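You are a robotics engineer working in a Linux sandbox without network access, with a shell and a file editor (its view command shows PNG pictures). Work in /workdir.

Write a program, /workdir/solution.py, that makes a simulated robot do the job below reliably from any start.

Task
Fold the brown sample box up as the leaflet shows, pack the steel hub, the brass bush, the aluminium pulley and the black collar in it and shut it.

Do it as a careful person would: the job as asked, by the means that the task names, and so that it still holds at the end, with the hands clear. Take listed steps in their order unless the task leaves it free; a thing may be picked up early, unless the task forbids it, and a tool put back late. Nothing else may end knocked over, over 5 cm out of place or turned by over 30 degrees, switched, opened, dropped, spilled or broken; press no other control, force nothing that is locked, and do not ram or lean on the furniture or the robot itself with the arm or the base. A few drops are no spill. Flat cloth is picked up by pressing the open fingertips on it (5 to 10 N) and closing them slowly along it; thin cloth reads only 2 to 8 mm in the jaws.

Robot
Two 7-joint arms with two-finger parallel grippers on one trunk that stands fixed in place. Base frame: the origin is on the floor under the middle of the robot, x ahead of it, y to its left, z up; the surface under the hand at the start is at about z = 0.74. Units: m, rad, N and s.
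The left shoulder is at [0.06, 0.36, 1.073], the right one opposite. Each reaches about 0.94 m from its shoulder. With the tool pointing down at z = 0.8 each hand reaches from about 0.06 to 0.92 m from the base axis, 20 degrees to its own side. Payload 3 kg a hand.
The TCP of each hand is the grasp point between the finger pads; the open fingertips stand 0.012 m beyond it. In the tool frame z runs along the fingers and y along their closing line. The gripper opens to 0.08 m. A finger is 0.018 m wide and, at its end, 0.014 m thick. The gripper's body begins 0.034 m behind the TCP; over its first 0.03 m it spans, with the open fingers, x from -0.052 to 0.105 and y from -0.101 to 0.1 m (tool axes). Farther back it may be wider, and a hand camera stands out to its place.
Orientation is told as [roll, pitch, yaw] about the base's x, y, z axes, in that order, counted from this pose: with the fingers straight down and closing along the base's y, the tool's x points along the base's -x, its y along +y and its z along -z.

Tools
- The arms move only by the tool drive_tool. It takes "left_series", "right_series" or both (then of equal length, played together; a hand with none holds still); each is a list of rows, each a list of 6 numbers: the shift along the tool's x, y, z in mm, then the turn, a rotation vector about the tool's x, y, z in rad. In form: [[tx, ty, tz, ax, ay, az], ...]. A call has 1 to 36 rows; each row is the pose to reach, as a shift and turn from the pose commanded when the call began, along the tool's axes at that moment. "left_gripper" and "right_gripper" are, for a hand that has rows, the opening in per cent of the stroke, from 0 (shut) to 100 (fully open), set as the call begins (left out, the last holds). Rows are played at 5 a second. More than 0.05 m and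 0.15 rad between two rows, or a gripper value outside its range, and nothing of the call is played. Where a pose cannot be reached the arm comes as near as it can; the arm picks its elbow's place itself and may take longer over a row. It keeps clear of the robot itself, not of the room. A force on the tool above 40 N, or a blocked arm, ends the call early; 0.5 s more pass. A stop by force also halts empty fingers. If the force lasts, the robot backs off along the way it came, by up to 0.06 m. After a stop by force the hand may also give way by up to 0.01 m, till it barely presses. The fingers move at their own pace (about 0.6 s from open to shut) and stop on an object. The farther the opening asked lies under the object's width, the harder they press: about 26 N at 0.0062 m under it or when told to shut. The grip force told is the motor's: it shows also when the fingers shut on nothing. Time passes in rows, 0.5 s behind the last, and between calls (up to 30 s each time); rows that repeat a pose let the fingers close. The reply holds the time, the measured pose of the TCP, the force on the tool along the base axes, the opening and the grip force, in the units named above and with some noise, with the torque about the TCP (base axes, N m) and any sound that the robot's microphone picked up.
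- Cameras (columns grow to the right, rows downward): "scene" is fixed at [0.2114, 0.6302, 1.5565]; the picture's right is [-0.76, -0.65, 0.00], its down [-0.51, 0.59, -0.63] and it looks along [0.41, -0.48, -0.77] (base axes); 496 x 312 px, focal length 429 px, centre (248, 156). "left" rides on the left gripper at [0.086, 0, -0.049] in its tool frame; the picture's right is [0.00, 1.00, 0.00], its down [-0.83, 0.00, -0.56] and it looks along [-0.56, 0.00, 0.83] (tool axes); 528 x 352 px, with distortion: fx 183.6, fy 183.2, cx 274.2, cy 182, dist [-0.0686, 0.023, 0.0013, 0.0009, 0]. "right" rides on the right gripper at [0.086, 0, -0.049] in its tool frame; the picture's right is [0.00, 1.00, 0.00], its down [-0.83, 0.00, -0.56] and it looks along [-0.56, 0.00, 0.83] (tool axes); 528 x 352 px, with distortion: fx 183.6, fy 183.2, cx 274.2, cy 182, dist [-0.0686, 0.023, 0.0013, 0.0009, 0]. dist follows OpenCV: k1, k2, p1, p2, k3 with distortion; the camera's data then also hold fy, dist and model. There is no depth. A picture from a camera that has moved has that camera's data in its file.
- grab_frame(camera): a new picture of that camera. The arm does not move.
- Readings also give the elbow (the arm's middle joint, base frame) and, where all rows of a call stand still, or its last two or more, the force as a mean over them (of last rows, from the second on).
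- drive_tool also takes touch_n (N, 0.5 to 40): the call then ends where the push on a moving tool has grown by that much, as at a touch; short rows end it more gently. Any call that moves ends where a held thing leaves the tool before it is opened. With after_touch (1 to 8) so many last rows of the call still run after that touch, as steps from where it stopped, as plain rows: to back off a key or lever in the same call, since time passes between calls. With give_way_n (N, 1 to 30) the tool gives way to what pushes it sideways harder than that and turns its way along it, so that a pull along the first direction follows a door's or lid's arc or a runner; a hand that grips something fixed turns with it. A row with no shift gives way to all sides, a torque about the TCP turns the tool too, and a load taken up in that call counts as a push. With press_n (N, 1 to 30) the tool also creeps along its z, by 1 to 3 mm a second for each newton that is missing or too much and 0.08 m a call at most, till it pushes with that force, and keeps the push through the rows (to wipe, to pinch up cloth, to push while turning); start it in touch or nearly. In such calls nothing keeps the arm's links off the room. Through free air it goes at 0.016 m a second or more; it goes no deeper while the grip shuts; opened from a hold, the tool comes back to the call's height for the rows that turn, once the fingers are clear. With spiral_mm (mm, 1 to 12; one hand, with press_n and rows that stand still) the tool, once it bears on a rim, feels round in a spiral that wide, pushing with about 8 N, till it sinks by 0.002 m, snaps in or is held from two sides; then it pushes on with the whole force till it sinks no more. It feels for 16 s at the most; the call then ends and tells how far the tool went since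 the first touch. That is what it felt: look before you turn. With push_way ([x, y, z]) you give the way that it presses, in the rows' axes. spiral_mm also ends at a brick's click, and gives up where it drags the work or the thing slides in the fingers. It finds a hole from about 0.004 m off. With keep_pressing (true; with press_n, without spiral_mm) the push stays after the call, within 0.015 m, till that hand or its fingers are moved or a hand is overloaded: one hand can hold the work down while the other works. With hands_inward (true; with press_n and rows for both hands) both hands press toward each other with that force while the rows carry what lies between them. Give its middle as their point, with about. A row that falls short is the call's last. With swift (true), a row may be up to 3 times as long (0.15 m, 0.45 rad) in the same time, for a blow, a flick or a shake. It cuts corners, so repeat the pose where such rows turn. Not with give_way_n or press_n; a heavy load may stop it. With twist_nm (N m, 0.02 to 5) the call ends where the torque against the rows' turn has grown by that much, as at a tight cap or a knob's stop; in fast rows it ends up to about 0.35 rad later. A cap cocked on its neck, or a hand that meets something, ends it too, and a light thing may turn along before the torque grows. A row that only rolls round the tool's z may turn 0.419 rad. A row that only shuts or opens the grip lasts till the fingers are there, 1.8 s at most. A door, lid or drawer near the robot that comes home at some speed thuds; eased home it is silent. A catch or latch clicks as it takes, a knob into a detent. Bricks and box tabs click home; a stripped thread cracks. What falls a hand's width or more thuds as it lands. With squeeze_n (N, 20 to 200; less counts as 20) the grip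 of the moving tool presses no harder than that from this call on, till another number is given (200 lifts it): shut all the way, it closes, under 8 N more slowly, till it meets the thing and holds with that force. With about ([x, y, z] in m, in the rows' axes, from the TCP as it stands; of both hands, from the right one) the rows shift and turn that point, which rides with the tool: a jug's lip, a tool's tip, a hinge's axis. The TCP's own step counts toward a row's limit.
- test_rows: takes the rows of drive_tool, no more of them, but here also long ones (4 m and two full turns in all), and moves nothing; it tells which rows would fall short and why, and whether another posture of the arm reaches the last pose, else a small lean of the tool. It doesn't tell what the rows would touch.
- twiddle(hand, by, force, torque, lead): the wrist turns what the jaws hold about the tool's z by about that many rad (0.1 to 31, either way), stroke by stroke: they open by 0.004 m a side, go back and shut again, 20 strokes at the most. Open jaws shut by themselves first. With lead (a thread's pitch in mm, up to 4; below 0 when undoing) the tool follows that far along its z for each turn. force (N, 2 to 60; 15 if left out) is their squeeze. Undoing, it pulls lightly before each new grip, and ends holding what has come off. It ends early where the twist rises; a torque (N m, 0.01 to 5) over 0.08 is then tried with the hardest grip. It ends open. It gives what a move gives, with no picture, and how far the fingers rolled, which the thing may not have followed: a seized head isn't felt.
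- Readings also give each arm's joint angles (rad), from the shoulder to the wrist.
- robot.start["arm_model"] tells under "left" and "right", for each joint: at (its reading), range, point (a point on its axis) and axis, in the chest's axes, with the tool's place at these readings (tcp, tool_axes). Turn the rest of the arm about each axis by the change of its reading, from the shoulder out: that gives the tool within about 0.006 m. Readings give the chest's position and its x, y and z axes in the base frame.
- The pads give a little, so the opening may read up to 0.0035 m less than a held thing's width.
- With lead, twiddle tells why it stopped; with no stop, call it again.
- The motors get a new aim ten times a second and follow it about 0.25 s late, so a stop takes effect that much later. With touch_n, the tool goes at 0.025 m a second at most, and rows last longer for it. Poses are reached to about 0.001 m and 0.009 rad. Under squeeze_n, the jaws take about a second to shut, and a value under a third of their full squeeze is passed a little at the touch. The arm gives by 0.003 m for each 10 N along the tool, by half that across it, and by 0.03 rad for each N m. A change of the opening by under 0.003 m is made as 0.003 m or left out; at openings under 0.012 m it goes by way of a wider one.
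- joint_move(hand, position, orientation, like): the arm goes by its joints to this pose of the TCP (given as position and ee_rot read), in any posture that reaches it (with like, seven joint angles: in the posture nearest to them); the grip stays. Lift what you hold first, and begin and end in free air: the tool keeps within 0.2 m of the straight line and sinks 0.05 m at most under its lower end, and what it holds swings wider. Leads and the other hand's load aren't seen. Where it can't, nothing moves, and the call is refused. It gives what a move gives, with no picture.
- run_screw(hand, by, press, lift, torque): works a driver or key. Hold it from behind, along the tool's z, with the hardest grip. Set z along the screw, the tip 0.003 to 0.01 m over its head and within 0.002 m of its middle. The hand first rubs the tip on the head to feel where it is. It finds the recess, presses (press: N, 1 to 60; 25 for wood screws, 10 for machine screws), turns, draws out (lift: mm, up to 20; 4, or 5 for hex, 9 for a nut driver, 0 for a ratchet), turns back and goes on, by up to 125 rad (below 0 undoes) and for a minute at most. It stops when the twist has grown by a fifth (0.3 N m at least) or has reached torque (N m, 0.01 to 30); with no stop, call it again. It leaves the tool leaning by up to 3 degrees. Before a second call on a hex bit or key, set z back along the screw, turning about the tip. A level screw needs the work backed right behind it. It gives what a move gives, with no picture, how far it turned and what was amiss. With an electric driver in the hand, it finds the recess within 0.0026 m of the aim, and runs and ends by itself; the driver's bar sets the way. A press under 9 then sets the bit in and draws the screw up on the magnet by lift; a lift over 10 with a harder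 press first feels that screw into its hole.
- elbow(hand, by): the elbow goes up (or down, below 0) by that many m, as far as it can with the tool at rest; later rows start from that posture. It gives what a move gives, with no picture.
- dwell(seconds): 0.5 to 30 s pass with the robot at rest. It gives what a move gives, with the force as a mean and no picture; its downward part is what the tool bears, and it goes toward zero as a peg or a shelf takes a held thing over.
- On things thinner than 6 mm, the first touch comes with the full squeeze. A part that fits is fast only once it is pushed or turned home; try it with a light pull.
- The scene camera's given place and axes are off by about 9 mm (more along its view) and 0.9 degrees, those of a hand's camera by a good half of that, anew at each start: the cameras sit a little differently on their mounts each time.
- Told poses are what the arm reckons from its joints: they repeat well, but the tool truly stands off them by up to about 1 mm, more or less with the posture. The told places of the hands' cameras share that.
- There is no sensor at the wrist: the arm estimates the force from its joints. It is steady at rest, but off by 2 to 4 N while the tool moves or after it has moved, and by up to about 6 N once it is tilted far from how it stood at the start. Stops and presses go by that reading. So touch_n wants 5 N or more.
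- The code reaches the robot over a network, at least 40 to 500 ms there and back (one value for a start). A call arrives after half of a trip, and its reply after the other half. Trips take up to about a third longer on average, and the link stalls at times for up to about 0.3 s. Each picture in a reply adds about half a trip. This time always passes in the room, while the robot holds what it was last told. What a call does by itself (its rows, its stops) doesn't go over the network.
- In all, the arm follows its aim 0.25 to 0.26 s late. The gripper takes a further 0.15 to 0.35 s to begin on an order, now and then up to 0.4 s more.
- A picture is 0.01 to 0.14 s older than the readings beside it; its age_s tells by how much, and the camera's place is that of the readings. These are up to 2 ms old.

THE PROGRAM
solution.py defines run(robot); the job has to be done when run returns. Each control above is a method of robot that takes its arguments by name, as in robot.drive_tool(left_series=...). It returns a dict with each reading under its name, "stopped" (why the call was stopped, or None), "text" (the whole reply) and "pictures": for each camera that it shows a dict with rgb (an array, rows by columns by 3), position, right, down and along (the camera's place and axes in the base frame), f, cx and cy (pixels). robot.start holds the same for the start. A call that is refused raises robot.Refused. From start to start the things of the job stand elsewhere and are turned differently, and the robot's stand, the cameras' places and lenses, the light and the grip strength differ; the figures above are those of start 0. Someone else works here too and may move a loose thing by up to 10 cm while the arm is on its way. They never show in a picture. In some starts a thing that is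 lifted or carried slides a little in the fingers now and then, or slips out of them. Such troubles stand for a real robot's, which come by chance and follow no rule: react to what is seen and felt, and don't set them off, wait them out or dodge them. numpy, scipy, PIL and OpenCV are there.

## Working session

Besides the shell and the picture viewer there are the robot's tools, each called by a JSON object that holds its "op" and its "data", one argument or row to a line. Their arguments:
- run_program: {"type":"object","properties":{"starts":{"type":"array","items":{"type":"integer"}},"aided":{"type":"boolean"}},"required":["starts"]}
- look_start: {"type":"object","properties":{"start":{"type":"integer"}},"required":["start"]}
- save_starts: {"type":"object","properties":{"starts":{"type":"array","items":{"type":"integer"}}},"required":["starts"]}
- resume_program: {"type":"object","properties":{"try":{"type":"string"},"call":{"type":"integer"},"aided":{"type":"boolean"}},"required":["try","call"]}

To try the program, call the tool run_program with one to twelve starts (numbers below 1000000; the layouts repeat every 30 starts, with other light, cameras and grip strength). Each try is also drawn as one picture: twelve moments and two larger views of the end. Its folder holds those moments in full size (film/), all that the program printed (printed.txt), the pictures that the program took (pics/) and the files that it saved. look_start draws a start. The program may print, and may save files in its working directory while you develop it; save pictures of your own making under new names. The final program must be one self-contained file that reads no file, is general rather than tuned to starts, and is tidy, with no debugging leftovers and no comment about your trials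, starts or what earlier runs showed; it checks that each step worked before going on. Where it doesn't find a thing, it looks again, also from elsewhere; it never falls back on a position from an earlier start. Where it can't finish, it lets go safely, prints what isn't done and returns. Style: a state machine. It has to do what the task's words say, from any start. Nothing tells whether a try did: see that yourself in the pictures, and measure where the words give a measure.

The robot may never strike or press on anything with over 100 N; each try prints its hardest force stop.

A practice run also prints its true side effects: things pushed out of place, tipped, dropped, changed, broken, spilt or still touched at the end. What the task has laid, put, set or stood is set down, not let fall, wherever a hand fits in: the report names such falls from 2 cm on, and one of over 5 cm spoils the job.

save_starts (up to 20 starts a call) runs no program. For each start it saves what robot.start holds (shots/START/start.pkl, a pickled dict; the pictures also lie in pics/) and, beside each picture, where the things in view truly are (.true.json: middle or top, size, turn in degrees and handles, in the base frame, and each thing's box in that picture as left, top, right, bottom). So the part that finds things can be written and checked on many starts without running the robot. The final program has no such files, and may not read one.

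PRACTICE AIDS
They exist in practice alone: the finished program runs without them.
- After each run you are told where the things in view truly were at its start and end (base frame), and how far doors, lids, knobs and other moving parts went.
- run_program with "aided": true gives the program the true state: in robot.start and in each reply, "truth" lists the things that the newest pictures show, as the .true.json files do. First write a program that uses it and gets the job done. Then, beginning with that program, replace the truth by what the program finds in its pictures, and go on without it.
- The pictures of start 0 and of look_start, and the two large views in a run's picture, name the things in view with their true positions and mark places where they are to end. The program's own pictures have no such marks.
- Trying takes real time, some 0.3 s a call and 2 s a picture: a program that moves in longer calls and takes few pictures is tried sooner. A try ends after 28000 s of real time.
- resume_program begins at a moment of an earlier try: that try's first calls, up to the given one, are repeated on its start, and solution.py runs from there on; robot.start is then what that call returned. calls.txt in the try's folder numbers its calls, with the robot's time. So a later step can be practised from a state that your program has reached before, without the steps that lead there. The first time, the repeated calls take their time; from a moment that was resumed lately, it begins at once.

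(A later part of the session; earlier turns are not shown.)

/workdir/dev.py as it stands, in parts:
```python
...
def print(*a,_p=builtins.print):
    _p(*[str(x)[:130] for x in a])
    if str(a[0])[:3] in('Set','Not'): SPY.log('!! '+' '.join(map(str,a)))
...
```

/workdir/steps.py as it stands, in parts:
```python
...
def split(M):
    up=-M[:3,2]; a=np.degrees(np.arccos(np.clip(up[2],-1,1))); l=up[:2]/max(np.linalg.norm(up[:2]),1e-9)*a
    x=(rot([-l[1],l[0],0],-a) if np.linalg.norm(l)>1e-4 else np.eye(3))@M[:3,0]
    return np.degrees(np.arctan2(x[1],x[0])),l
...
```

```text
truly, at the start (base frame, m): brown sample box middle [0.502, 0.18, 0.741], turned 19.0 degrees; steel hub middle [0.44, -0.061, 0.75], turned -78.0 degrees; brown sample box inside top [0.502, 0.182, 0.743], turned 19.0 degrees; brass bush middle [0.635, -0.007, 0.75], turned 103.0 degrees; aluminium pulley middle [0.655, -0.217, 0.75], turned 153.0 degrees; black collar middle [0.4, -0.27, 0.748], turned 99.0 degrees; brown sample box back wall middle [0.469, 0.275, 0.741], turned to -0.0 degrees (shut 90.0, open 0.0); brown sample box right side middle [0.607, 0.217, 0.741], turned to 0.0 degrees (shut 90.0, open 0.0); brown sample box right back ear middle [0.574, 0.311, 0.741], turned to 0.0 degrees (shut 90.0, open 0.0); brown sample box left side middle [0.398, 0.144, 0.741], turned to 0.0 degrees (shut 90.0, open 0.0); brown sample box left back ear middle [0.365, 0.239, 0.741], turned to 0.0 degrees (shut 90.0, open 0.0); brown sample box front wall middle [0.536, 0.085, 0.741], turned to -0.0 degrees (shut 90.0, open 0.0); brown sample box lid middle [0.438, 0.366, 0.741], turned to 0.0 degrees (shut 90.0, open 0.0); brown sample box wall top middle [0.545, 0.059, 0.741], turned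 to -0.0 degrees (shut 90.0, open 0.0); brown sample box right front ear middle [0.64, 0.12, 0.741], turned to -0.0 degrees (shut 90.0, open 0.0); brown sample box right lid wing middle [0.532, 0.401, 0.741], turned to 0.0 degrees (shut 90.0, open 0.0)
truly, at the end (base frame, m): brown sample box left lid wing middle [0.364, -0.084, 0.771], turned to 91.4 degrees (shut 90.0, open 0.0); brown sample box right lid wing middle [0.508, -0.159, 0.771], turned to 93.5 degrees (shut 90.0, open 0.0); brown sample box left side middle [0.357, -0.085, 0.766], turned to 89.2 degrees (shut 90.0, open 0.0); brown sample box right side middle [0.511, -0.165, 0.766], turned to 89.2 degrees (shut 90.0, open 0.0); brown sample box lid middle [0.438, -0.119, 0.79], turned to 92.6 degrees (shut 90.0, open 0.0); brown sample box back wall middle [0.47, -0.056, 0.766], turned to 87.4 degrees (shut 90.0, open 0.0); brown sample box wall top middle [0.401, -0.19, 0.79], turned to 80.3 degrees (shut 90.0, open 0.0); brown sample box lid flap middle [0.404, -0.183, 0.77], turned to 87.0 degrees (shut 90.0, open 0.0); brown sample box inner wall middle [0.402, -0.187, 0.767], turned to 98.7 degrees (shut 90.0, open 0.0); brown sample box front wall middle [0.399, -0.193, 0.766], turned to 89.5 degrees (shut 90.0, open 0.0); leaflet middle [0.858, 0.172, 0.873], turned -76.0 degrees
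truly, parts that move: brown sample box back wall turns from 90 (shut) to 0 (open) degrees: -0 at the start, -1 to 90.5 on the way, 87.4 at the end; brown sample box right side turns from 90 (shut) to 0 (open) degrees: 0 at the start, 0 to 143.8 on the way, 89.2 at the end; brown sample box right back ear turns from 90 (shut) to 0 (open) degrees: 0 at the start, -17.1 to 141.7 on the way, 89.4 at the end; brown sample box left side turns from 90 (shut) to 0 (open) degrees: 0 at the start, 0 to 143.4 on the way, 89.2 at the end; brown sample box left back ear turns from 90 (shut) to 0 (open) degrees: 0 at the start, -16.3 to 140.8 on the way, 89.4 at the end; brown sample box front wall turns from 90 (shut) to 0 (open) degrees: -0 at the start, -0 to 91.2 on the way, 89.5 at the end; brown sample box lid turns from 90 (shut) to 0 (open) degrees: 0 at the start, -0.3 to 92.6 on the way, 92.6 at the end; brown sample box wall top turns from 90 (shut) to 0 (open) degrees: -0 at the start, -0.2 to 80.5 on the way, 80.3 at the end
Setback while packing the parts: a part was not found
Setback while packing the parts: a part was not found
The box is folded, packed and shut.

start 34: the program ran to its end; ended at 1557 s after 663 calls; force stops 0; side effects: none; picture: runs/109_start34/film.png
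truly, at the start (base frame, m): brown sample box middle [0.51, 0.124, 0.741], turned -28.0 degrees; steel hub middle [0.645, -0.054, 0.75], turned 148.0 degrees; brown sample box inside top [0.511, 0.125, 0.743], turned -28.0 degrees; brass bush middle [0.529, -0.131, 0.75], turned -128.0 degrees; aluminium pulley middle [0.455, -0.132, 0.75], turned -108.0 degrees; black collar middle [0.297, -0.079, 0.748], turned 157.0 degrees; brown sample box back wall middle [0.557, 0.213, 0.741], turned to -0.0 degrees (shut 90.0, open 0.0); brown sample box right back ear middle [0.655, 0.161, 0.741], turned to 0.0 degrees (shut 90.0, open 0.0); brown sample box lid middle [0.602, 0.297, 0.741], turned to 0.0 degrees (shut 90.0, open 0.0); brown sample box right lid wing middle [0.692, 0.253, 0.741], turned to 0.0 degrees (shut 90.0, open 0.0); brown sample box right side middle [0.608, 0.072, 0.741], turned to 0.0 degrees (shut 90.0, open 0.0); brown sample box left back ear middle [0.459, 0.264, 0.741], turned to 0.0 degrees (shut 90.0, open 0.0); brown sample box left lid wing middle [0.515, 0.347, 0.741], turned to 0.0 degrees (shut 90.0, open 0.0); brown sample box lid flap middle [0.644, 0.378, 0.741], turned to 0.0 degrees (shut 90.0, open 0.0); leaflet middle [0.852, 0.083, 0.873], turned -88.0 degrees; brown sample box left side middle [0.412, 0.176, 0.741], turned to 0.0 degrees (shut 90.0, open 0.0)
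truly, at the end (base frame, m): brown sample box right lid wing middle [0.485, -0.167, 0.771], turned to 94.4 degrees (shut 90.0, open 0.0); brown sample box left lid wing middle [0.338, -0.098, 0.771], turned to 90.8 degrees (shut 90.0, open 0.0); brown sample box right side middle [0.489, -0.173, 0.766], turned to 89.3 degrees (shut 90.0, open 0.0); brown sample box left side middle [0.332, -0.099, 0.766], turned to 89.3 degrees (shut 90.0, open 0.0); brown sample box lid middle [0.413, -0.13, 0.789], turned to 93.1 degrees (shut 90.0, open 0.0); brown sample box back wall middle [0.443, -0.066, 0.766], turned to 87.4 degrees (shut 90.0, open 0.0); brown sample box wall top middle [0.379, -0.203, 0.79], turned to 79.0 degrees (shut 90.0, open 0.0); brown sample box inner wall middle [0.381, -0.199, 0.767], turned to 100.0 degrees (shut 90.0, open 0.0); brown sample box front wall middle [0.378, -0.206, 0.766], turned to 89.5 degrees (shut 90.0, open 0.0); leaflet middle [0.852, 0.083, 0.873], turned -88.0 degrees
truly, parts that move: brown sample box back wall turns from 90 (shut) to 0 (open) degrees: -0 at the start, -1 to 90.5 on the way, 87.4 at the end; brown sample box right back ear turns from 90 (shut) to 0 (open) degrees: 0 at the start, -16.3 to 141.6 on the way, 89.4 at the end; brown sample box lid turns from 90 (shut) to 0 (open) degrees: 0 at the start, -0.3 to 93.1 on the way, 93.1 at the end; brown sample box right lid wing turns from 90 (shut) to 0 (open) degrees: 0 at the start, 0 to 159.1 on the way, 94.4 at the end; brown sample box right side turns from 90 (shut) to 0 (open) degrees: 0 at the start, 0 to 143.4 on the way, 89.3 at the end; brown sample box left back ear turns from 90 (shut) to 0 (open) degrees: 0 at the start, -13.6 to 141.7 on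 the way, 89.5 at the end; brown sample box left lid wing turns from 90 (shut) to 0 (open) degrees: 0 at the start, 0 to 152.8 on the way, 90.8 at the end; brown sample box lid flap turns from 90 (shut) to 0 (open) degrees: 0 at the start, 0 to 101 on the way, 86.6 at the end
The box is folded, packed and shut.

start 35: the program ran to its end; ended at 1583 s after 674 calls; force stops 0; side effects: none; picture: runs/109_start35/film.png
truly, at the start (base frame, m): brown sample box middle [0.514, 0.131, 0.741], turned -15.0 degrees; steel hub middle [0.658, -0.061, 0.75], turned 53.0 degrees; brown sample box inside top [0.515, 0.133, 0.743], turned -15.0 degrees; brass bush middle [0.573, -0.067, 0.75], turned -66.0 degrees; aluminium pulley middle [0.755, -0.118, 0.75], turned -179.0 degrees; black collar middle [0.671, -0.18, 0.748], turned -173.0 degrees; brown sample box inner wall middle [0.475, -0.019, 0.741], turned to 0.0 degrees (shut 90.0, open 0.0); brown sample box wall top middle [0.482, 0.007, 0.741], turned to -0.0 degrees (shut 90.0, open 0.0); brown sample box right back ear middle [0.647, 0.2, 0.741], turned to 0.0 degrees (shut 90.0, open 0.0); brown sample box right front ear middle [0.596, 0.004, 0.741], turned to -0.0 degrees (shut 90.0, open 0.0); brown sample box right side middle [0.622, 0.103, 0.741], turned to 0.0 degrees (shut 90.0, open 0.0); brown sample box back wall middle [0.54, 0.228, 0.741], turned to -0.0 degrees (shut 90.0, open 0.0); brown sample box front wall middle [0.489, 0.033, 0.741], turned to -0.0 degrees (shut 90.0, open 0.0); brown sample box right lid wing middle [0.662, 0.298, 0.741], turned to 0.0 degrees (shut 90.0, open 0.0); leaflet middle [0.869, 0.213, 0.873], turned -103.0 degrees; brown sample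 box lid middle [0.564, 0.321, 0.741], turned to 0.0 degrees (shut 90.0, open 0.0)
truly, at the end (base frame, m): brown sample box left lid wing middle [0.41, -0.086, 0.771], turned to 92.1 degrees (shut 90.0, open 0.0); brown sample box right lid wing middle [0.555, -0.158, 0.771], turned to 94.2 degrees (shut 90.0, open 0.0); brown sample box left side middle [0.403, -0.088, 0.766], turned to 89.3 degrees (shut 90.0, open 0.0); brown sample box right side middle [0.559, -0.165, 0.766], turned to 89.3 degrees (shut 90.0, open 0.0); brown sample box lid middle [0.484, -0.12, 0.789], turned to 93.0 degrees (shut 90.0, open 0.0); brown sample box back wall middle [0.515, -0.057, 0.766], turned to 87.4 degrees (shut 90.0, open 0.0); brown sample box wall top middle [0.448, -0.192, 0.79], turned to 78.6 degrees (shut 90.0, open 0.0); brown sample box inner wall middle [0.45, -0.189, 0.767], turned to 100.4 degrees (shut 90.0, open 0.0); brown sample box front wall middle [0.447, -0.195, 0.766], turned to 89.5 degrees (shut 90.0, open 0.0)
truly, parts that move: brown sample box inner wall turns from 90 (shut) to 0 (open) degrees: 0 at the start, 0 to 119.1 on the way, 100.4 at the end; brown sample box wall top turns from 90 (shut) to 0 (open) degrees: -0 at the start, -0.2 to 79.6 on the way, 78.6 at the end; brown sample box right back ear turns from 90 (shut) to 0 (open) degrees: 0 at the start, -16.7 to 143.5 on the way, 89.4 at the end; brown sample box right front ear turns from 90 (shut) to 0 (open) degrees: -0 at the start, -16.4 to 140.1 on the way, 89.6 at the end; brown sample box right side turns from 90 (shut) to 0 (open) degrees: 0 at the start, 0 to 143.6 on the way, 89.3 at the end; brown sample box back wall turns from 90 (shut) to 0 (open) degrees: -0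 at the start, -1 to 90.5 on the way, 87.4 at the end; brown sample box front wall turns from 90 (shut) to 0 (open) degrees: -0 at the start, -0 to 91.6 on the way, 89.5 at the end; brown sample box right lid wing turns from 90 (shut) to 0 (open) degrees: 0 at the start, 0 to 158.5 on the way, 94.2 at the end
Setback while laying the blank ready: stopped in row 2 (right hand): the held thing left the tool; the commanded pose is now the measured one
The box is folded, packed and shut.

start 36: the program ran to its end; ended at 1932 s after 796 calls; force stops 0; side effects: none; picture: runs/109_start36/film.png
truly, at the start (base frame, m): brown sample box middle [0.568, 0.298, 0.741], turned 168.0 degrees; steel hub middle [0.537, -0.09, 0.75], turned 76.0 degrees; brown sample box inside top [0.568, 0.296, 0.743], turned 168.0 degrees; brass bush middle [0.825, -0.072, 0.75], turned 110.0 degrees; aluminium pulley middle [0.708, -0.077, 0.75], turned 73.0 degrees; black collar middle [0.642, -0.183, 0.748], turned -103.0 degrees; brown sample box lid flap middle [0.51, 0.017, 0.741], turned to 0.0 degrees (shut 90.0, open 0.0); brown sample box back wall middle [0.548, 0.199, 0.741], turned to -0.0 degrees (shut 90.0, open 0.0); brown sample box right back ear middle [0.44, 0.222, 0.741], turned to 0.0 degrees (shut 90.0, open 0.0); brown sample box right side middle [0.46, 0.32, 0.741], turned to 0.0 degrees (shut 90.0, open 0.0); brown sample box left lid wing middle [0.626, 0.083, 0.741], turned to 0.0 degrees (shut 90.0, open 0.0); brown sample box lid middle [0.529, 0.106, 0.741], turned to -0.0 degrees (shut 90.0, open 0.0); brown sample box left back ear middle [0.656, 0.178, 0.741], turned to 0.0 degrees (shut 90.0, open 0.0); brown sample box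 right lid wing middle [0.43, 0.123, 0.741], turned to 0.0 degrees (shut 90.0, open 0.0); brown sample box left side middle [0.677, 0.276, 0.741], turned to 0.0 degrees (shut 90.0, open 0.0); brown sample box front wall middle [0.588, 0.397, 0.741], turned to -0.0 degrees (shut 90.0, open 0.0)
truly, at the end (base frame, m): brown sample box left lid wing middle [0.461, -0.065, 0.771], turned to 92.6 degrees (shut 90.0, open 0.0); brown sample box right lid wing middle [0.612, -0.123, 0.771], turned to 95.4 degrees (shut 90.0, open 0.0); brown sample box left side middle [0.454, -0.067, 0.766], turned to 89.2 degrees (shut 90.0, open 0.0); brown sample box right side middle [0.616, -0.129, 0.766], turned to 89.2 degrees (shut 90.0, open 0.0); brown sample box lid middle [0.538, -0.091, 0.789], turned to 92.6 degrees (shut 90.0, open 0.0); brown sample box back wall middle [0.563, -0.026, 0.766], turned to 87.4 degrees (shut 90.0, open 0.0); brown sample box wall top middle [0.509, -0.167, 0.79], turned to 78.3 degrees (shut 90.0, open 0.0); brown sample box inner wall middle [0.51, -0.163, 0.767], turned to 100.7 degrees (shut 90.0, open 0.0); brown sample box front wall middle [0.508, -0.17, 0.766], turned to 89.5 degrees (shut 90.0, open 0.0); leaflet middle [0.891, 0.212, 0.873], turned -91.0 degrees
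truly, parts that move: brown sample box lid flap turns from 90 (shut) to 0 (open) degrees: 0 at the start, 0 to 103.1 on the way, 87 at the end; brown sample box back wall turns from 90 (shut) to 0 (open) degrees: -0 at the start, -0.8 to 90.5 on the way, 87.4 at the end; brown sample box right back ear turns from 90 (shut) to 0 (open) degrees: 0 at the start, -16.3 to 140.7 on the way, 89.6 at the end; brown sample box right side turns from 90 (shut) to 0 (open) degrees: 0 at the start, 0 to 143.4 on the way, 89.2 at the end; brown sample box left lid wing turns from 90 (shut) to 0 (open) degrees: 0 at the start, 0 to 155.6 on the way, 92.6 at the end; brown sample box lid turns from 90 (shut) to 0 (open) degrees: -0 at the start, -0.3 to 92.6 on the way, 92.6 at the end; brown sample box left back ear turns from 90 (shut) to 0 (open) degrees: 0 at the start, -14.6 to 141.2 on the way, 89.6 at the end; brown sample box right lid wing turns from 90 (shut) to 0 (open) degrees: 0 at the start, 0 to 160.2 on the way, 95.4 at the end
Setback while laying the blank ready: stopped in row 5 (right hand): the held thing left the tool; the commanded pose is now the measured one
Setback while packing the parts: stopped in row 4 (right hand): the held thing left the tool; the commanded pose is now the measured one
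The box is folded, packed and shut.

start 37: the program ran to its end; ended at 1608 s after 648 calls; force stops 0; side effects: none; picture: runs/109_start37/film.png
truly, at the start (base frame, m): brown sample box middle [0.508, 0.172, 0.741], turned -31.0 degrees; steel hub middle [0.37, -0.032, 0.75], turned -3.0 degrees; brown sample box inside top [0.509, 0.174, 0.743], turned -31.0 degrees; brass bush middle [0.427, -0.158, 0.75], turned -164.0 degrees; aluminium pulley middle [0.633, -0.004, 0.75], turned 61.0 degrees; black collar middle [0.651, -0.132, 0.748], turned -135.0 degrees; brown sample box back wall middle [0.56, 0.259, 0.741], turned to -0.0 degrees (shut 90.0, open 0.0); brown sample box left back ear middle [0.464, 0.315, 0.741], turned to 0.0 degrees (shut 90.0, open 0.0); brown sample box left side middle [0.413, 0.228, 0.741], turned to 0.0 degrees (shut 90.0, open 0.0); brown sample box right back ear middle [0.654, 0.202, 0.741], turned to 0.0 degrees (shut 90.0, open 0.0); brown sample box lid middle [0.608, 0.341, 0.741], turned to 0.0 degrees (shut 90.0, open 0.0); brown sample box right side middle [0.604, 0.116, 0.741], turned to 0.0 degrees (shut 90.0, open 0.0); brown sample box left lid wing middle [0.523, 0.395, 0.741], turned to 0.0 degrees (shut 90.0, open 0.0); brown sample box front wall middle [0.457, 0.085, 0.741], turned to -0.0 degrees (shut 90.0, open 0.0); brown sample box right lid wing middle [0.696, 0.293, 0.741], turned to 0.0 degrees (shut 90.0, open 0.0); brown sample box wall top middle [0.443, 0.062, 0.741], turned to -0.0 degrees (shut 90.0, open 0.0)
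truly, at the end (base frame, m): brown sample box right lid wing middle [0.502, -0.155, 0.77], turned to 94.0 degrees (shut 90.0, open 0.0); brown sample box left lid wing middle [0.358, -0.082, 0.77], turned to 91.4 degrees (shut 90.0, open 0.0); brown sample box right side middle [0.506, -0.162, 0.766], turned to 89.3 degrees (shut 90.0, open 0.0); brown sample box left side middle [0.351, -0.083, 0.766], turned to 89.3 degrees (shut 90.0, open 0.0); brown sample box lid middle [0.431, -0.116, 0.789], turned to 93.1 degrees (shut 90.0, open 0.0); brown sample box back wall middle [0.464, -0.053, 0.766], turned to 87.4 degrees (shut 90.0, open 0.0); brown sample box wall top middle [0.395, -0.188, 0.79], turned to 78.5 degrees (shut 90.0, open 0.0); brown sample box inner wall middle [0.397, -0.185, 0.767], turned to 100.4 degrees (shut 90.0, open 0.0); brown sample box front wall middle [0.393, -0.191, 0.766], turned to 89.5 degrees (shut 90.0, open 0.0); leaflet middle [0.893, 0.127, 0.873], turned -88.0 degrees
truly, parts that move: brown sample box back wall turns from 90 (shut) to 0 (open) degrees: -0 at the start, -1 to 90.5 on the way, 87.4 at the end; brown sample box left back ear turns from 90 (shut) to 0 (open) degrees: 0 at the start, -11.7 to 142.1 on the way, 89.4 at the end; brown sample box left side turns from 90 (shut) to 0 (open) degrees: 0 at the start, 0 to 141.6 on the way, 89.3 at the end; brown sample box right back ear turns from 90 (shut) to 0 (open) degrees: 0 at the start, -15.2 to 140.5 on the way, 89.4 at the end; brown sample box lid turns from 90 (shut) to 0 (open) degrees: 0 at the start, -0.3 to 93.1 on the way, 93.1 at the end; brown sample box right side turns from 90 (shut) to 0 (open) degrees: 0 at the start, 0 to 143.3 on the way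, 89.3 at the end; brown sample box left lid wing turns from 90 (shut) to 0 (open) degrees: 0 at the start, 0 to 153.8 on the way, 91.4 at the end; brown sample box front wall turns from 90 (shut) to 0 (open) degrees: -0 at the start, -0 to 92 on the way, 89.5 at the end
The box is folded, packed and shut.

start 38: the program ran to its end; ended at 1616 s after 703 calls; force stops 0; side effects: none; picture: runs/109_start38/film.png
truly, at the start (base frame, m): brown sample box middle [0.515, 0.23, 0.741], turned -14.0 degrees; steel hub middle [0.421, -0.121, 0.75], turned 141.0 degrees; brown sample box inside top [0.515, 0.232, 0.743], turned -14.0 degrees; brass bush middle [0.671, 0.089, 0.75], turned 161.0 degrees; aluminium pulley middle [0.641, -0.01, 0.75], turned 142.0 degrees; black collar middle [0.403, -0.023, 0.748], turned 111.0 degrees; brown sample box back wall middle [0.54, 0.328, 0.741], turned to -0.0 degrees (shut 90.0, open 0.0); brown sample box left back ear middle [0.432, 0.355, 0.741], turned to 0.0 degrees (shut 90.0, open 0.0); brown sample box lid middle [0.563, 0.421, 0.741], turned to 0.0 degrees (shut 90.0, open 0.0); brown sample box left lid wing middle [0.467, 0.448, 0.741], turned to 0.0 degrees (shut 90.0, open 0.0); brown sample box left side middle [0.408, 0.258, 0.741], turned to 0.0 degrees (shut 90.0, open 0.0); brown sample box right back ear middle [0.647, 0.301, 0.741], turned to 0.0 degrees (shut 90.0, open 0.0); brown sample box right lid wing middle [0.661, 0.399, 0.741], turned to 0.0 degrees (shut 90.0, open 0.0); brown sample box lid flap middle [0.585, 0.509, 0.741], turned to 0.0 degrees (shut 90.0, open 0.0); brown sample box right side middle [0.622, 0.203, 0.741], turned to 0.0 degrees (shut 90.0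, open 0.0); brown sample box front wall middle [0.49, 0.133, 0.741], turned to -0.0 degrees (shut 90.0, open 0.0)
truly, at the end (base frame, m): brown sample box right lid wing middle [0.509, -0.157, 0.771], turned to 93.4 degrees (shut 90.0, open 0.0); brown sample box left lid wing middle [0.363, -0.085, 0.771], turned to 91.2 degrees (shut 90.0, open 0.0); brown sample box right side middle [0.513, -0.163, 0.766], turned to 89.3 degrees (shut 90.0, open 0.0); brown sample box left side middle [0.357, -0.087, 0.766], turned to 89.3 degrees (shut 90.0, open 0.0); brown sample box lid middle [0.438, -0.118, 0.789], turned to 92.9 degrees (shut 90.0, open 0.0); brown sample box back wall middle [0.469, -0.055, 0.766], turned to 87.4 degrees (shut 90.0, open 0.0); brown sample box wall top middle [0.402, -0.191, 0.79], turned to 78.6 degrees (shut 90.0, open 0.0); brown sample box inner wall middle [0.404, -0.187, 0.767], turned to 100.4 degrees (shut 90.0, open 0.0); brown sample box front wall middle [0.401, -0.194, 0.766], turned to 89.5 degrees (shut 90.0, open 0.0)
truly, parts that move: brown sample box back wall turns from 90 (shut) to 0 (open) degrees: -0 at the start, -0.3 to 90.5 on the way, 87.4 at the end; brown sample box left back ear turns from 90 (shut) to 0 (open) degrees: 0 at the start, -18.7 to 142.5 on the way, 89.5 at the end; brown sample box lid turns from 90 (shut) to 0 (open) degrees: 0 at the start, -0.3 to 92.9 on the way, 92.9 at the end; brown sample box left lid wing turns from 90 (shut) to 0 (open) degrees: 0 at the start, 0 to 153.5 on the way, 91.2 at the end; brown sample box left side turns from 90 (shut) to 0 (open) degrees: 0 at the start, 0 to 144.4 on the way, 89.3 at the end; brown sample box right back ear turns from 90 (shut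) to 0 (open) degrees: 0 at the start, -18.1 to 142.6 on the way, 89.4 at the end; brown sample box right lid wing turns from 90 (shut) to 0 (open) degrees: 0 at the start, 0 to 157.2 on the way, 93.4 at the end; brown sample box lid flap turns from 90 (shut) to 0 (open) degrees: 0 at the start, 0 to 101.9 on the way, 86.7 at the end
Setback while packing the parts: stopped in row 4 (right hand): the held thing left the tool; the commanded pose is now the measured one
The box is folded, packed and shut.

start 39: the program ran to its end; ended at 1935 s after 773 calls; force stops 2, the hardest at 40 N; side effects: none; picture: runs/109_start39/film.png
truly, at the start (base frame, m): brown sample box middle [0.452, 0.194, 0.741], turned -25.0 degrees; steel hub middle [0.704, -0.157, 0.75], turned 147.0 degrees; brown sample box inside top [0.453, 0.195, 0.743], turned -25.0 degrees; brass bush middle [0.403, -0.143, 0.75], turned 119.0 degrees; aluminium pulley middle [0.577, -0.17, 0.75], turned 48.0 degrees; black collar middle [0.485, 0.004, 0.748], turned -44.0 degrees; brown sample box right back ear middle [0.595, 0.238, 0.741], turned to 0.0 degrees (shut 90.0, open 0.0); brown sample box right side middle [0.553, 0.147, 0.741], turned to 0.0 degrees (shut 90.0, open 0.0); brown sample box back wall middle [0.495, 0.285, 0.741], turned to -0.0 degrees (shut 90.0, open 0.0); leaflet middle [0.783, 0.212, 0.873], turned -102.0 degrees; brown sample box right lid wing middle [0.627, 0.332, 0.741], turned to 0.0 degrees (shut 90.0, open 0.0); brown sample box lid middle [0.535, 0.372, 0.741], turned to 0.0 degrees (shut 90.0, open 0.0); brown sample box right front ear middle [0.509, 0.054, 0.741], turned to -0.0 degrees (shut 90.0, open 0.0); brown sample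 box front wall middle [0.41, 0.102, 0.741], turned to -0.0 degrees (shut 90.0, open 0.0); brown sample box left back ear middle [0.394, 0.331, 0.741], turned to 0.0 degrees (shut 90.0, open 0.0); brown sample box left side middle [0.352, 0.24, 0.741], turned to 0.0 degrees (shut 90.0, open 0.0)
truly, at the end (base frame, m): brown sample box left lid wing middle [0.363, -0.064, 0.771], turned to 91.6 degrees (shut 90.0, open 0.0); brown sample box right lid wing middle [0.515, -0.12, 0.771], turned to 94.0 degrees (shut 90.0, open 0.0); brown sample box left side middle [0.356, -0.066, 0.766], turned to 89.3 degrees (shut 90.0, open 0.0); brown sample box right side middle [0.519, -0.126, 0.766], turned to 89.3 degrees (shut 90.0, open 0.0); brown sample box lid middle [0.44, -0.09, 0.789], turned to 93.0 degrees (shut 90.0, open 0.0); brown sample box back wall middle [0.465, -0.023, 0.766], turned to 87.4 degrees (shut 90.0, open 0.0); brown sample box wall top middle [0.412, -0.165, 0.79], turned to 78.3 degrees (shut 90.0, open 0.0); brown sample box inner wall middle [0.413, -0.162, 0.767], turned to 100.7 degrees (shut 90.0, open 0.0); brown sample box front wall middle [0.411, -0.168, 0.766], turned to 89.5 degrees (shut 90.0, open 0.0); leaflet middle [0.796, 0.219, 0.873], turned -100.0 degrees
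truly, parts that move: brown sample box right back ear turns from 90 (shut) to 0 (open) degrees: 0 at the start, -21.4 to 143.1 on the way, 89.4 at the end; brown sample box right side turns from 90 (shut) to 0 (open) degrees: 0 at the start, 0 to 145.5 on the way, 89.3 at the end; brown sample box back wall turns from 90 (shut) to 0 (open) degrees: -0 at the start, -1 to 90.5 on the way, 87.4 at the end; brown sample box right lid wing turns from 90 (shut) to 0 (open) degrees: 0 at the start, 0 to 158.4 on the way, 94 at the end; brown sample box lid turns from 90 (shut) to 0 (open) degrees: 0 at the start, -0.3 to 93 on the way, 93 at the end; brown sample box right front ear turns from 90 (shut) to 0 (open) degrees: -0 at the start, -21 to 140.8 on the way, 89.6 at the end; brown sample box front wall turns from 90 (shut) to 0 (open) degrees: -0 at the start, -0.2 to 91.8 on the way, 89.5 at the end; brown sample box left back ear turns from 90 (shut) to 0 (open) degrees: 0 at the start, -13.7 to 144.8 on the way, 89.5 at the end
Setback while folding the sides up: stopped in row 2 (right hand): the force on the tool passed its limit at 40 N (the readings are from after the stop); the commanded pose is now the measured one
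Setback while packing the parts: stopped in row 1 (right hand): the force on the tool passed its limit at 40 N (the readings are from after the stop); the commanded pose is now the measured one
The box is folded, packed and shut.

start 40: the program ran to its end; ended at 1763 s after 769 calls; force stops 0; side effects: none; picture: runs/109_start40/film.png
truly, at the start (base frame, m): brown sample box middle [0.658, 0.276, 0.741], turned 157.0 degrees; steel hub middle [0.614, -0.221, 0.75], turned 62.0 degrees; brown sample box inside top [0.658, 0.275, 0.743], turned 157.0 degrees; brass bush middle [0.824, -0.016, 0.75], turned 143.0 degrees; aluminium pulley middle [0.8, -0.243, 0.75], turned 126.0 degrees; black collar middle [0.628, -0.142, 0.748], turned -124.0 degrees; brown sample box lid flap middle [0.548, 0.011, 0.741], turned to 0.0 degrees (shut 90.0, open 0.0); brown sample box right side middle [0.556, 0.319, 0.741], turned to 0.0 degrees (shut 90.0, open 0.0); brown sample box right back ear middle [0.518, 0.226, 0.741], turned to 0.0 degrees (shut 90.0, open 0.0); brown sample box back wall middle [0.62, 0.183, 0.741], turned to -0.0 degrees (shut 90.0, open 0.0); brown sample box right front ear middle [0.596, 0.413, 0.741], turned to -0.0 degrees (shut 90.0, open 0.0); brown sample box lid middle [0.583, 0.095, 0.741], turned to 0.0 degrees (shut 90.0, open 0.0); brown sample box left lid wing middle [0.674, 0.054, 0.741], turned to 0.0 degrees (shut 90.0, open 0.0); brown sample box front wall middle [0.697, 0.369, 0.741], turned to -0.0 degrees (shut 90.0, open 0.0); brown sample box right lid wing middle [0.489, 0.131, 0.741], turned to 0.0 degrees (shut 90.0, open 0.0); brown sample box wall top middle [0.708, 0.395, 0.741], turned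 to -0.0 degrees (shut 90.0, open 0.0)
truly, at the end (base frame, m): brown sample box right lid wing middle [0.665, -0.172, 0.771], turned to 95.5 degrees (shut 90.0, open 0.0); brown sample box left lid wing middle [0.522, -0.098, 0.771], turned to 92.9 degrees (shut 90.0, open 0.0); brown sample box right side middle [0.67, -0.177, 0.766], turned to 89.2 degrees (shut 90.0, open 0.0); brown sample box left side middle [0.516, -0.097, 0.766], turned to 89.2 degrees (shut 90.0, open 0.0); brown sample box lid middle [0.595, -0.132, 0.789], turned to 91.1 degrees (shut 90.0, open 0.0); brown sample box back wall middle [0.628, -0.069, 0.766], turned to 89.4 degrees (shut 90.0, open 0.0); brown sample box wall top middle [0.559, -0.202, 0.79], turned to 79.8 degrees (shut 90.0, open 0.0); brown sample box inner wall middle [0.561, -0.199, 0.767], turned to 99.3 degrees (shut 90.0, open 0.0); brown sample box front wall middle [0.558, -0.205, 0.766], turned to 89.5 degrees (shut 90.0, open 0.0)
truly, parts that move: brown sample box lid flap turns from 90 (shut) to 0 (open) degrees: 0 at the start, 0 to 104.8 on the way, 89 at the end; brown sample box right side turns from 90 (shut) to 0 (open) degrees: 0 at the start, 0 to 143.4 on the way, 89.2 at the end; brown sample box right back ear turns from 90 (shut) to 0 (open) degrees: 0 at the start, -16.3 to 142.8 on the way, 89.5 at the end; brown sample box back wall turns from 90 (shut) to 0 (open) degrees: -0 at the start, -0.9 to 90.5 on the way, 89.4 at the end; brown sample box right front ear turns from 90 (shut) to 0 (open) degrees: -0 at the start, -15.9 to 141 on the way, 89.6 at the end; brown sample box lid turns from 90 (shut) to 0 (open) degrees: 0 at the start, -0.3 to 91.1 on the way, 91.1 at the end;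 brown sample box left lid wing turns from 90 (shut) to 0 (open) degrees: 0 at the start, 0 to 155.8 on the way, 92.9 at the end; brown sample box front wall turns from 90 (shut) to 0 (open) degrees: -0 at the start, -0 to 91.2 on the way, 89.5 at the end
Setback while packing the parts: stopped in row 5 (right hand): the held thing left the tool; the commanded pose is now the measured one
The box is folded, packed and shut.

start 41: the program ran to its end; ended at 1804 s after 711 calls; force stops 0; side effects: none; picture: runs/109_start41/film.png
truly, at the start (base frame, m): brown sample box middle [0.512, 0.12, 0.741], turned 34.0 degrees; steel hub middle [0.472, -0.089, 0.75], turned 9.0 degrees; brown sample box inside top [0.511, 0.121, 0.743], turned 34.0 degrees; brass bush middle [0.589, -0.254, 0.75], turned -46.0 degrees; aluminium pulley middle [0.738, -0.125, 0.75], turned 130.0 degrees; black collar middle [0.629, -0.12, 0.748], turned -82.0 degrees; brown sample box right side middle [0.604, 0.182, 0.741], turned to 0.0 degrees (shut 90.0, open 0.0); brown sample box right front ear middle [0.66, 0.096, 0.741], turned to -0.0 degrees (shut 90.0, open 0.0); brown sample box right back ear middle [0.548, 0.265, 0.741], turned to 0.0 degrees (shut 90.0, open 0.0); leaflet middle [0.9, 0.237, 0.873], turned -107.0 degrees; brown sample box front wall middle [0.568, 0.036, 0.741], turned to -0.0 degrees (shut 90.0, open 0.0); brown sample box back wall middle [0.456, 0.204, 0.741], turned to -0.0 degrees (shut 90.0, open 0.0); brown sample box wall top middle [0.583, 0.014, 0.741], turned to -0.0 degrees (shut 90.0, open 0.0); brown sample box right lid wing middle [0.484, 0.342, 0.741], turned to 0.0 degrees (shut 90.0, open 0.0); brown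 sample box inner wall middle [0.598, -0.009, 0.741], turned to -0.0 degrees (shut 90.0, open 0.0); brown sample box lid middle [0.402, 0.283, 0.741], turned to -0.0 degrees (shut 90.0, open 0.0)
truly, at the end (base frame, m): brown sample box left lid wing middle [0.414, -0.105, 0.771], turned to 94.6 degrees (shut 90.0, open 0.0); brown sample box right lid wing middle [0.557, -0.179, 0.771], turned to 94.0 degrees (shut 90.0, open 0.0); brown sample box left side middle [0.407, -0.105, 0.766], turned to 89.3 degrees (shut 90.0, open 0.0); brown sample box right side middle [0.561, -0.185, 0.766], turned to 89.3 degrees (shut 90.0, open 0.0); brown sample box lid middle [0.487, -0.139, 0.789], turned to 92.9 degrees (shut 90.0, open 0.0); brown sample box back wall middle [0.519, -0.076, 0.766], turned to 87.4 degrees (shut 90.0, open 0.0); brown sample box wall top middle [0.45, -0.211, 0.79], turned to 80.1 degrees (shut 90.0, open 0.0); brown sample box inner wall middle [0.451, -0.207, 0.767], turned to 98.9 degrees (shut 90.0, open 0.0); brown sample box front wall middle [0.448, -0.214, 0.766], turned to 89.5 degrees (shut 90.0, open 0.0)
truly, parts that move: brown sample box right side turns from 90 (shut) to 0 (open) degrees: 0 at the start, 0 to 143.2 on the way, 89.3 at the end; brown sample box right front ear turns from 90 (shut) to 0 (open) degrees: -0 at the start, -14.6 to 141.4 on the way, 89.6 at the end; brown sample box right back ear turns from 90 (shut) to 0 (open) degrees: 0 at the start, -14.9 to 141.8 on the way, 89.5 at the end; brown sample box front wall turns from 90 (shut) to 0 (open) degrees: -0 at the start, -0 to 91.2 on the way, 89.5 at the end; brown sample box back wall turns from 90 (shut) to 0 (open) degrees: -0 at the start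, -1 to 90.5 on the way, 87.4 at the end; brown sample box wall top turns from 90 (shut) to 0 (open) degrees: -0 at the start, -0.2 to 80.1 on the way, 80.1 at the end; brown sample box right lid wing turns from 90 (shut) to 0 (open) degrees: 0 at the start, 0 to 158.1 on the way, 94 at the end; brown sample box inner wall turns from 90 (shut) to 0 (open) degrees: -0 at the start, -0 to 112 on the way, 98.9 at the end
Setback while folding the wings: the left wing stands at -0 degrees
The box is folded, packed and shut.
```

```bash
cd /workdir; ls runs/109_start39 runs/109_start39/film; ls runs/109_start39/pics | wc -l; head -5 runs/109_start39/calls.txt | cut -c1-200; grep -n -i "stop" runs/109_start39/calls.txt | cut -c1-220 | head
```

```text
runs/109_start39:
calls.txt
film
film.png
pics
printed.txt
solution.py

runs/109_start39/film:
00_0s.png
01_51s.png
02_101s.png
03_168s.png
04_282s.png
05_441s.png
06_699s.png
07_876s.png
08_1083s.png
09_1336s.png
10_1655s.png
11_1935s.png
274
1 2.2 s drive_tool
2 2.5 s grab_frame
3 3.0 s grab_frame
4 5.2 s drive_tool
5 5.4 s grab_frame
```

View /workdir/runs/109_start39/film.png

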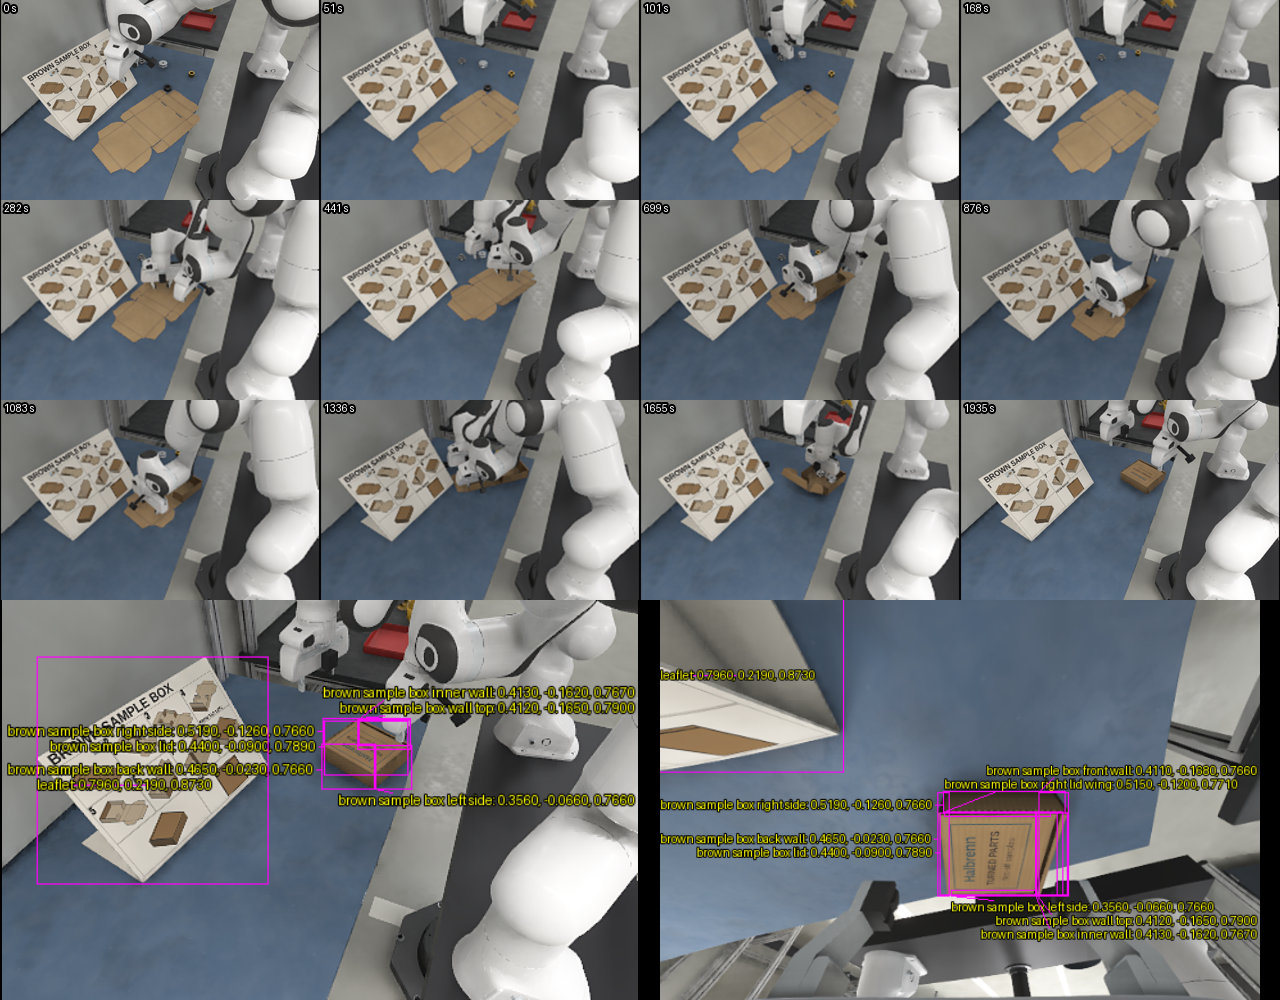

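```bash
cd /workdir && ls runs/109_start39/pics | tail -8; cat runs/109_start39/pics/$(ls runs/109_start39/pics | grep json | tail -1) | cut -c1-600
cat > v/ends.py <<'EOF'
import sys,glob,json,re,numpy as np
from PIL import Image,ImageDraw
run=sys.argv[1]
dirs=sorted(glob.glob(f'runs/{run}_start*'),key=lambda d:int(d.split('start')[1]))
tiles=[];ends=[]
for d in dirs:
    js=sorted(glob.glob(d+'/pics/*right.json'),key=lambda p:int(re.findall(r'(\d+)_right',p)[0]))
    best=None
    for p in js:
        c=json.load(open(p)); z=c['position'][2]
        if abs(z-(0.74+0.130+0.061))<0.004: best=p
    im=Image.open(best.replace('.json','.png')).convert('RGB').crop((124,70,424,290)) if best else Image.new('RGB',(300,220))
    ImageDraw.Draw(im).text((3,3),d.split('_')[1]+' '+(best or '').split('/')[-1],fill=(255,255,0)); tiles.append(im)
    e=Image.open(sorted(glob.glob(d+'/film/*.png'))[-1]).convert('RGB'); e=e.resize((400,int(400*e.height/e.width)),Image.LANCZOS)
    ImageDraw.Draw(e).text((3,3),d.split('_')[1],fill=(255,255,0)); ends.append(e)
for name,ts in (('inside',tiles),('ends',ends)):
    w,h=ts[0].size; M=Image.new('RGB',(4*w,((len(ts)+3)//4)*h))
    for i,t in enumerate(ts): M.paste(t,((i%4)*w,(i//4)*h))
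    M.save(f'/tmp/{name}_{run}.png')
EOF
python3 v/ends.py 109
```

```text
826_left.json
826_left.png
837_right.json
837_right.png
839_left.json
839_left.png
840_left.json
840_left.png
{"position": [0.238, 0.0222, 0.9906], "right": [0.3528, 0.9357, 0.0035], "down": [0.7733, -0.2936, 0.562], "along": [0.5269, -0.1955, -0.8272], "f": 183.6, "cx": 274.2, "cy": 182.0, "fy": 183.2, "dist": [-0.0686, 0.023, 0.0013, 0.0009, 0], "model": "radial", "age_s": 0.035}
```

View /tmp/inside_109.png

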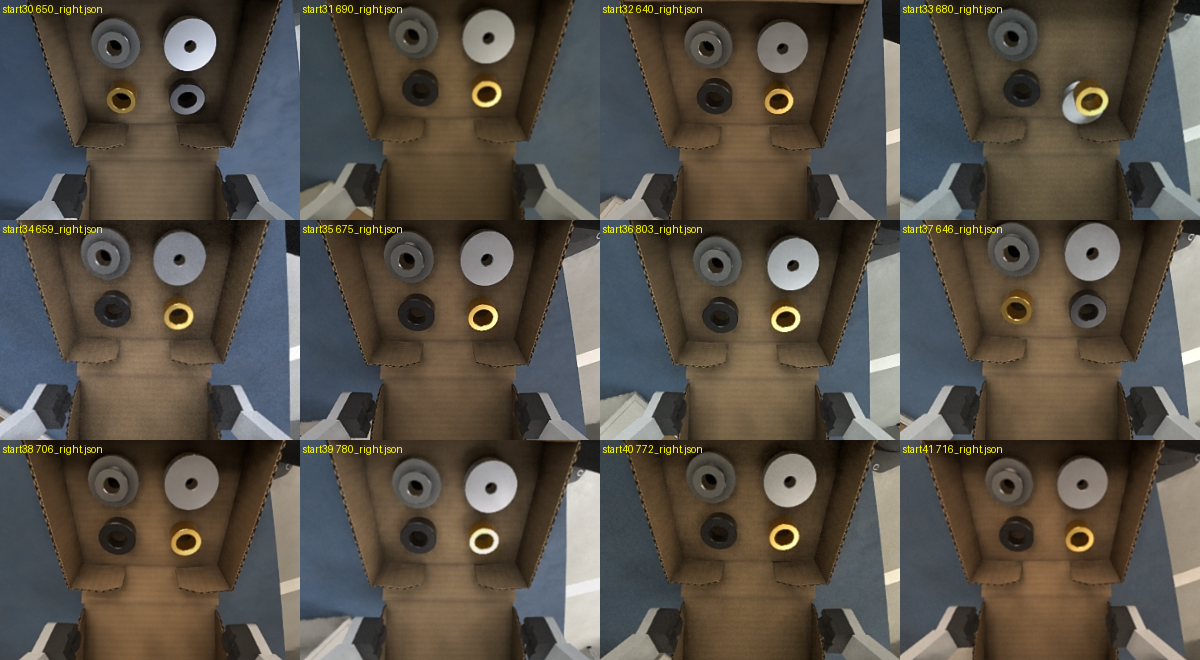

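View /tmp/ends_109.png

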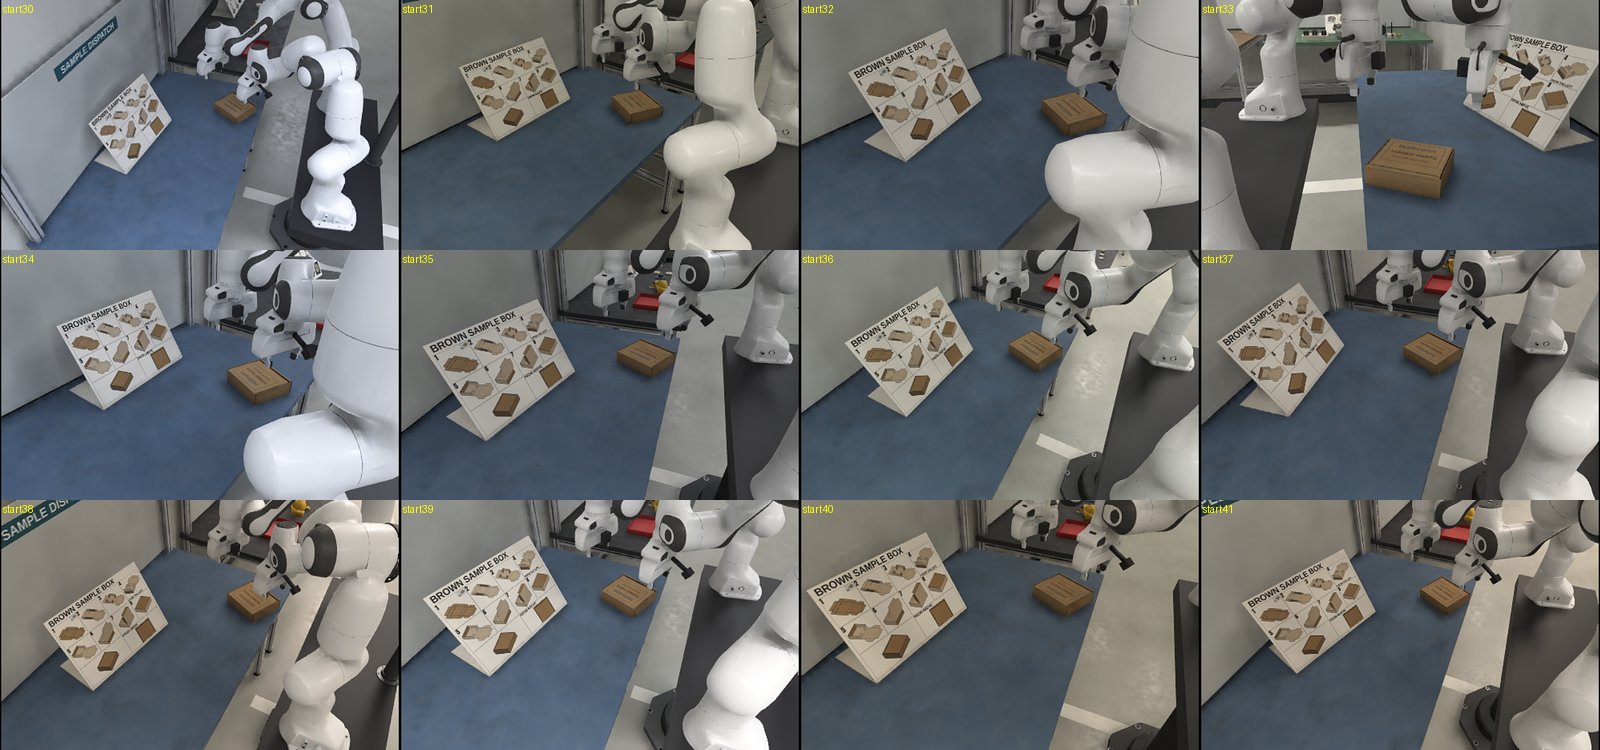

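```bash
cd /workdir && cat > v/seq.py <<'EOF'
import sys,glob,json,re
from PIL import Image,ImageDraw
d,lo,hi,cam=sys.argv[1],int(sys.argv[2]),int(sys.argv[3]),sys.argv[4]
ps=[p for p in glob.glob(f'runs/{d}/pics/*.png') if lo<=int(p.split('/')[-1].split('_')[0])<=hi and (cam=='both' or cam in p.split('/')[-1])]
ps.sort(key=lambda p:int(p.split('/')[-1].split('_')[0]))
W=5;w,h=330,220
M=Image.new('RGB',(W*w,((len(ps)+W-1)//W)*h))
for i,p in enumerate(ps):
    im=Image.open(p).convert('RGB').resize((w,h),Image.LANCZOS); c=json.load(open(p.replace('.png','.json')))
    ImageDraw.Draw(im).text((3,3),p.split('/')[-1]+' '+str([round(v,2) for v in c['position']]),fill=(255,255,0)); M.paste(im,((i%W)*w,(i//W)*h))
M.save('/tmp/seq.png');print(len(ps))
EOF
python3 v/seq.py 109_start33 545 682 right; grep -n "def place_inside" -A22 src/f_plan.py
```

```text
22
131:def place_inside(radius, others):
132-    """A place on the box's floor with room for a part and for the fingers at its sides."""
133-    places = lattice(48, 1.5)
134-    x, y = places.T
135-    gaps = [64 - radius - np.abs(x), y + 60 - radius, 33 - y]
136-    for other_radius, other in others:
137-        gaps.append(np.linalg.norm(places - other, axis=1) - radius - other_radius)
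138-        gaps += [np.linalg.norm(places + (side * (radius + 10), 0) - other, axis=1) - 10 - other_radius
139-                 for side in (-1, 1)]
140-    off_corner = np.hypot(np.abs(x) - 36, np.abs(y + 1.5) - 28.5)
141-    return places[(np.minimum(np.min(gaps, axis=0), 4) - 0.02 * off_corner).argmax()]
142-
143-
144-def grasp_lean(place):
145-    """How far the right wrist has to lean back toward its shoulder to reach a place."""
146-    distance = np.linalg.norm(place - SHOULDER['right'])
147-    return min(0.28 * (distance - 765), 33) if distance > 785 else 0.0
148-
149-
150-def grasp_attitude(place, lean, others, box, bench):
151-    """The attitude in which the right hand has most room to take or leave a part."""
152-    rims = edge_points(panel_frames(box))
153-    walls = rims[rims[:, 2] > 30, :2]
```

View /tmp/seq.png

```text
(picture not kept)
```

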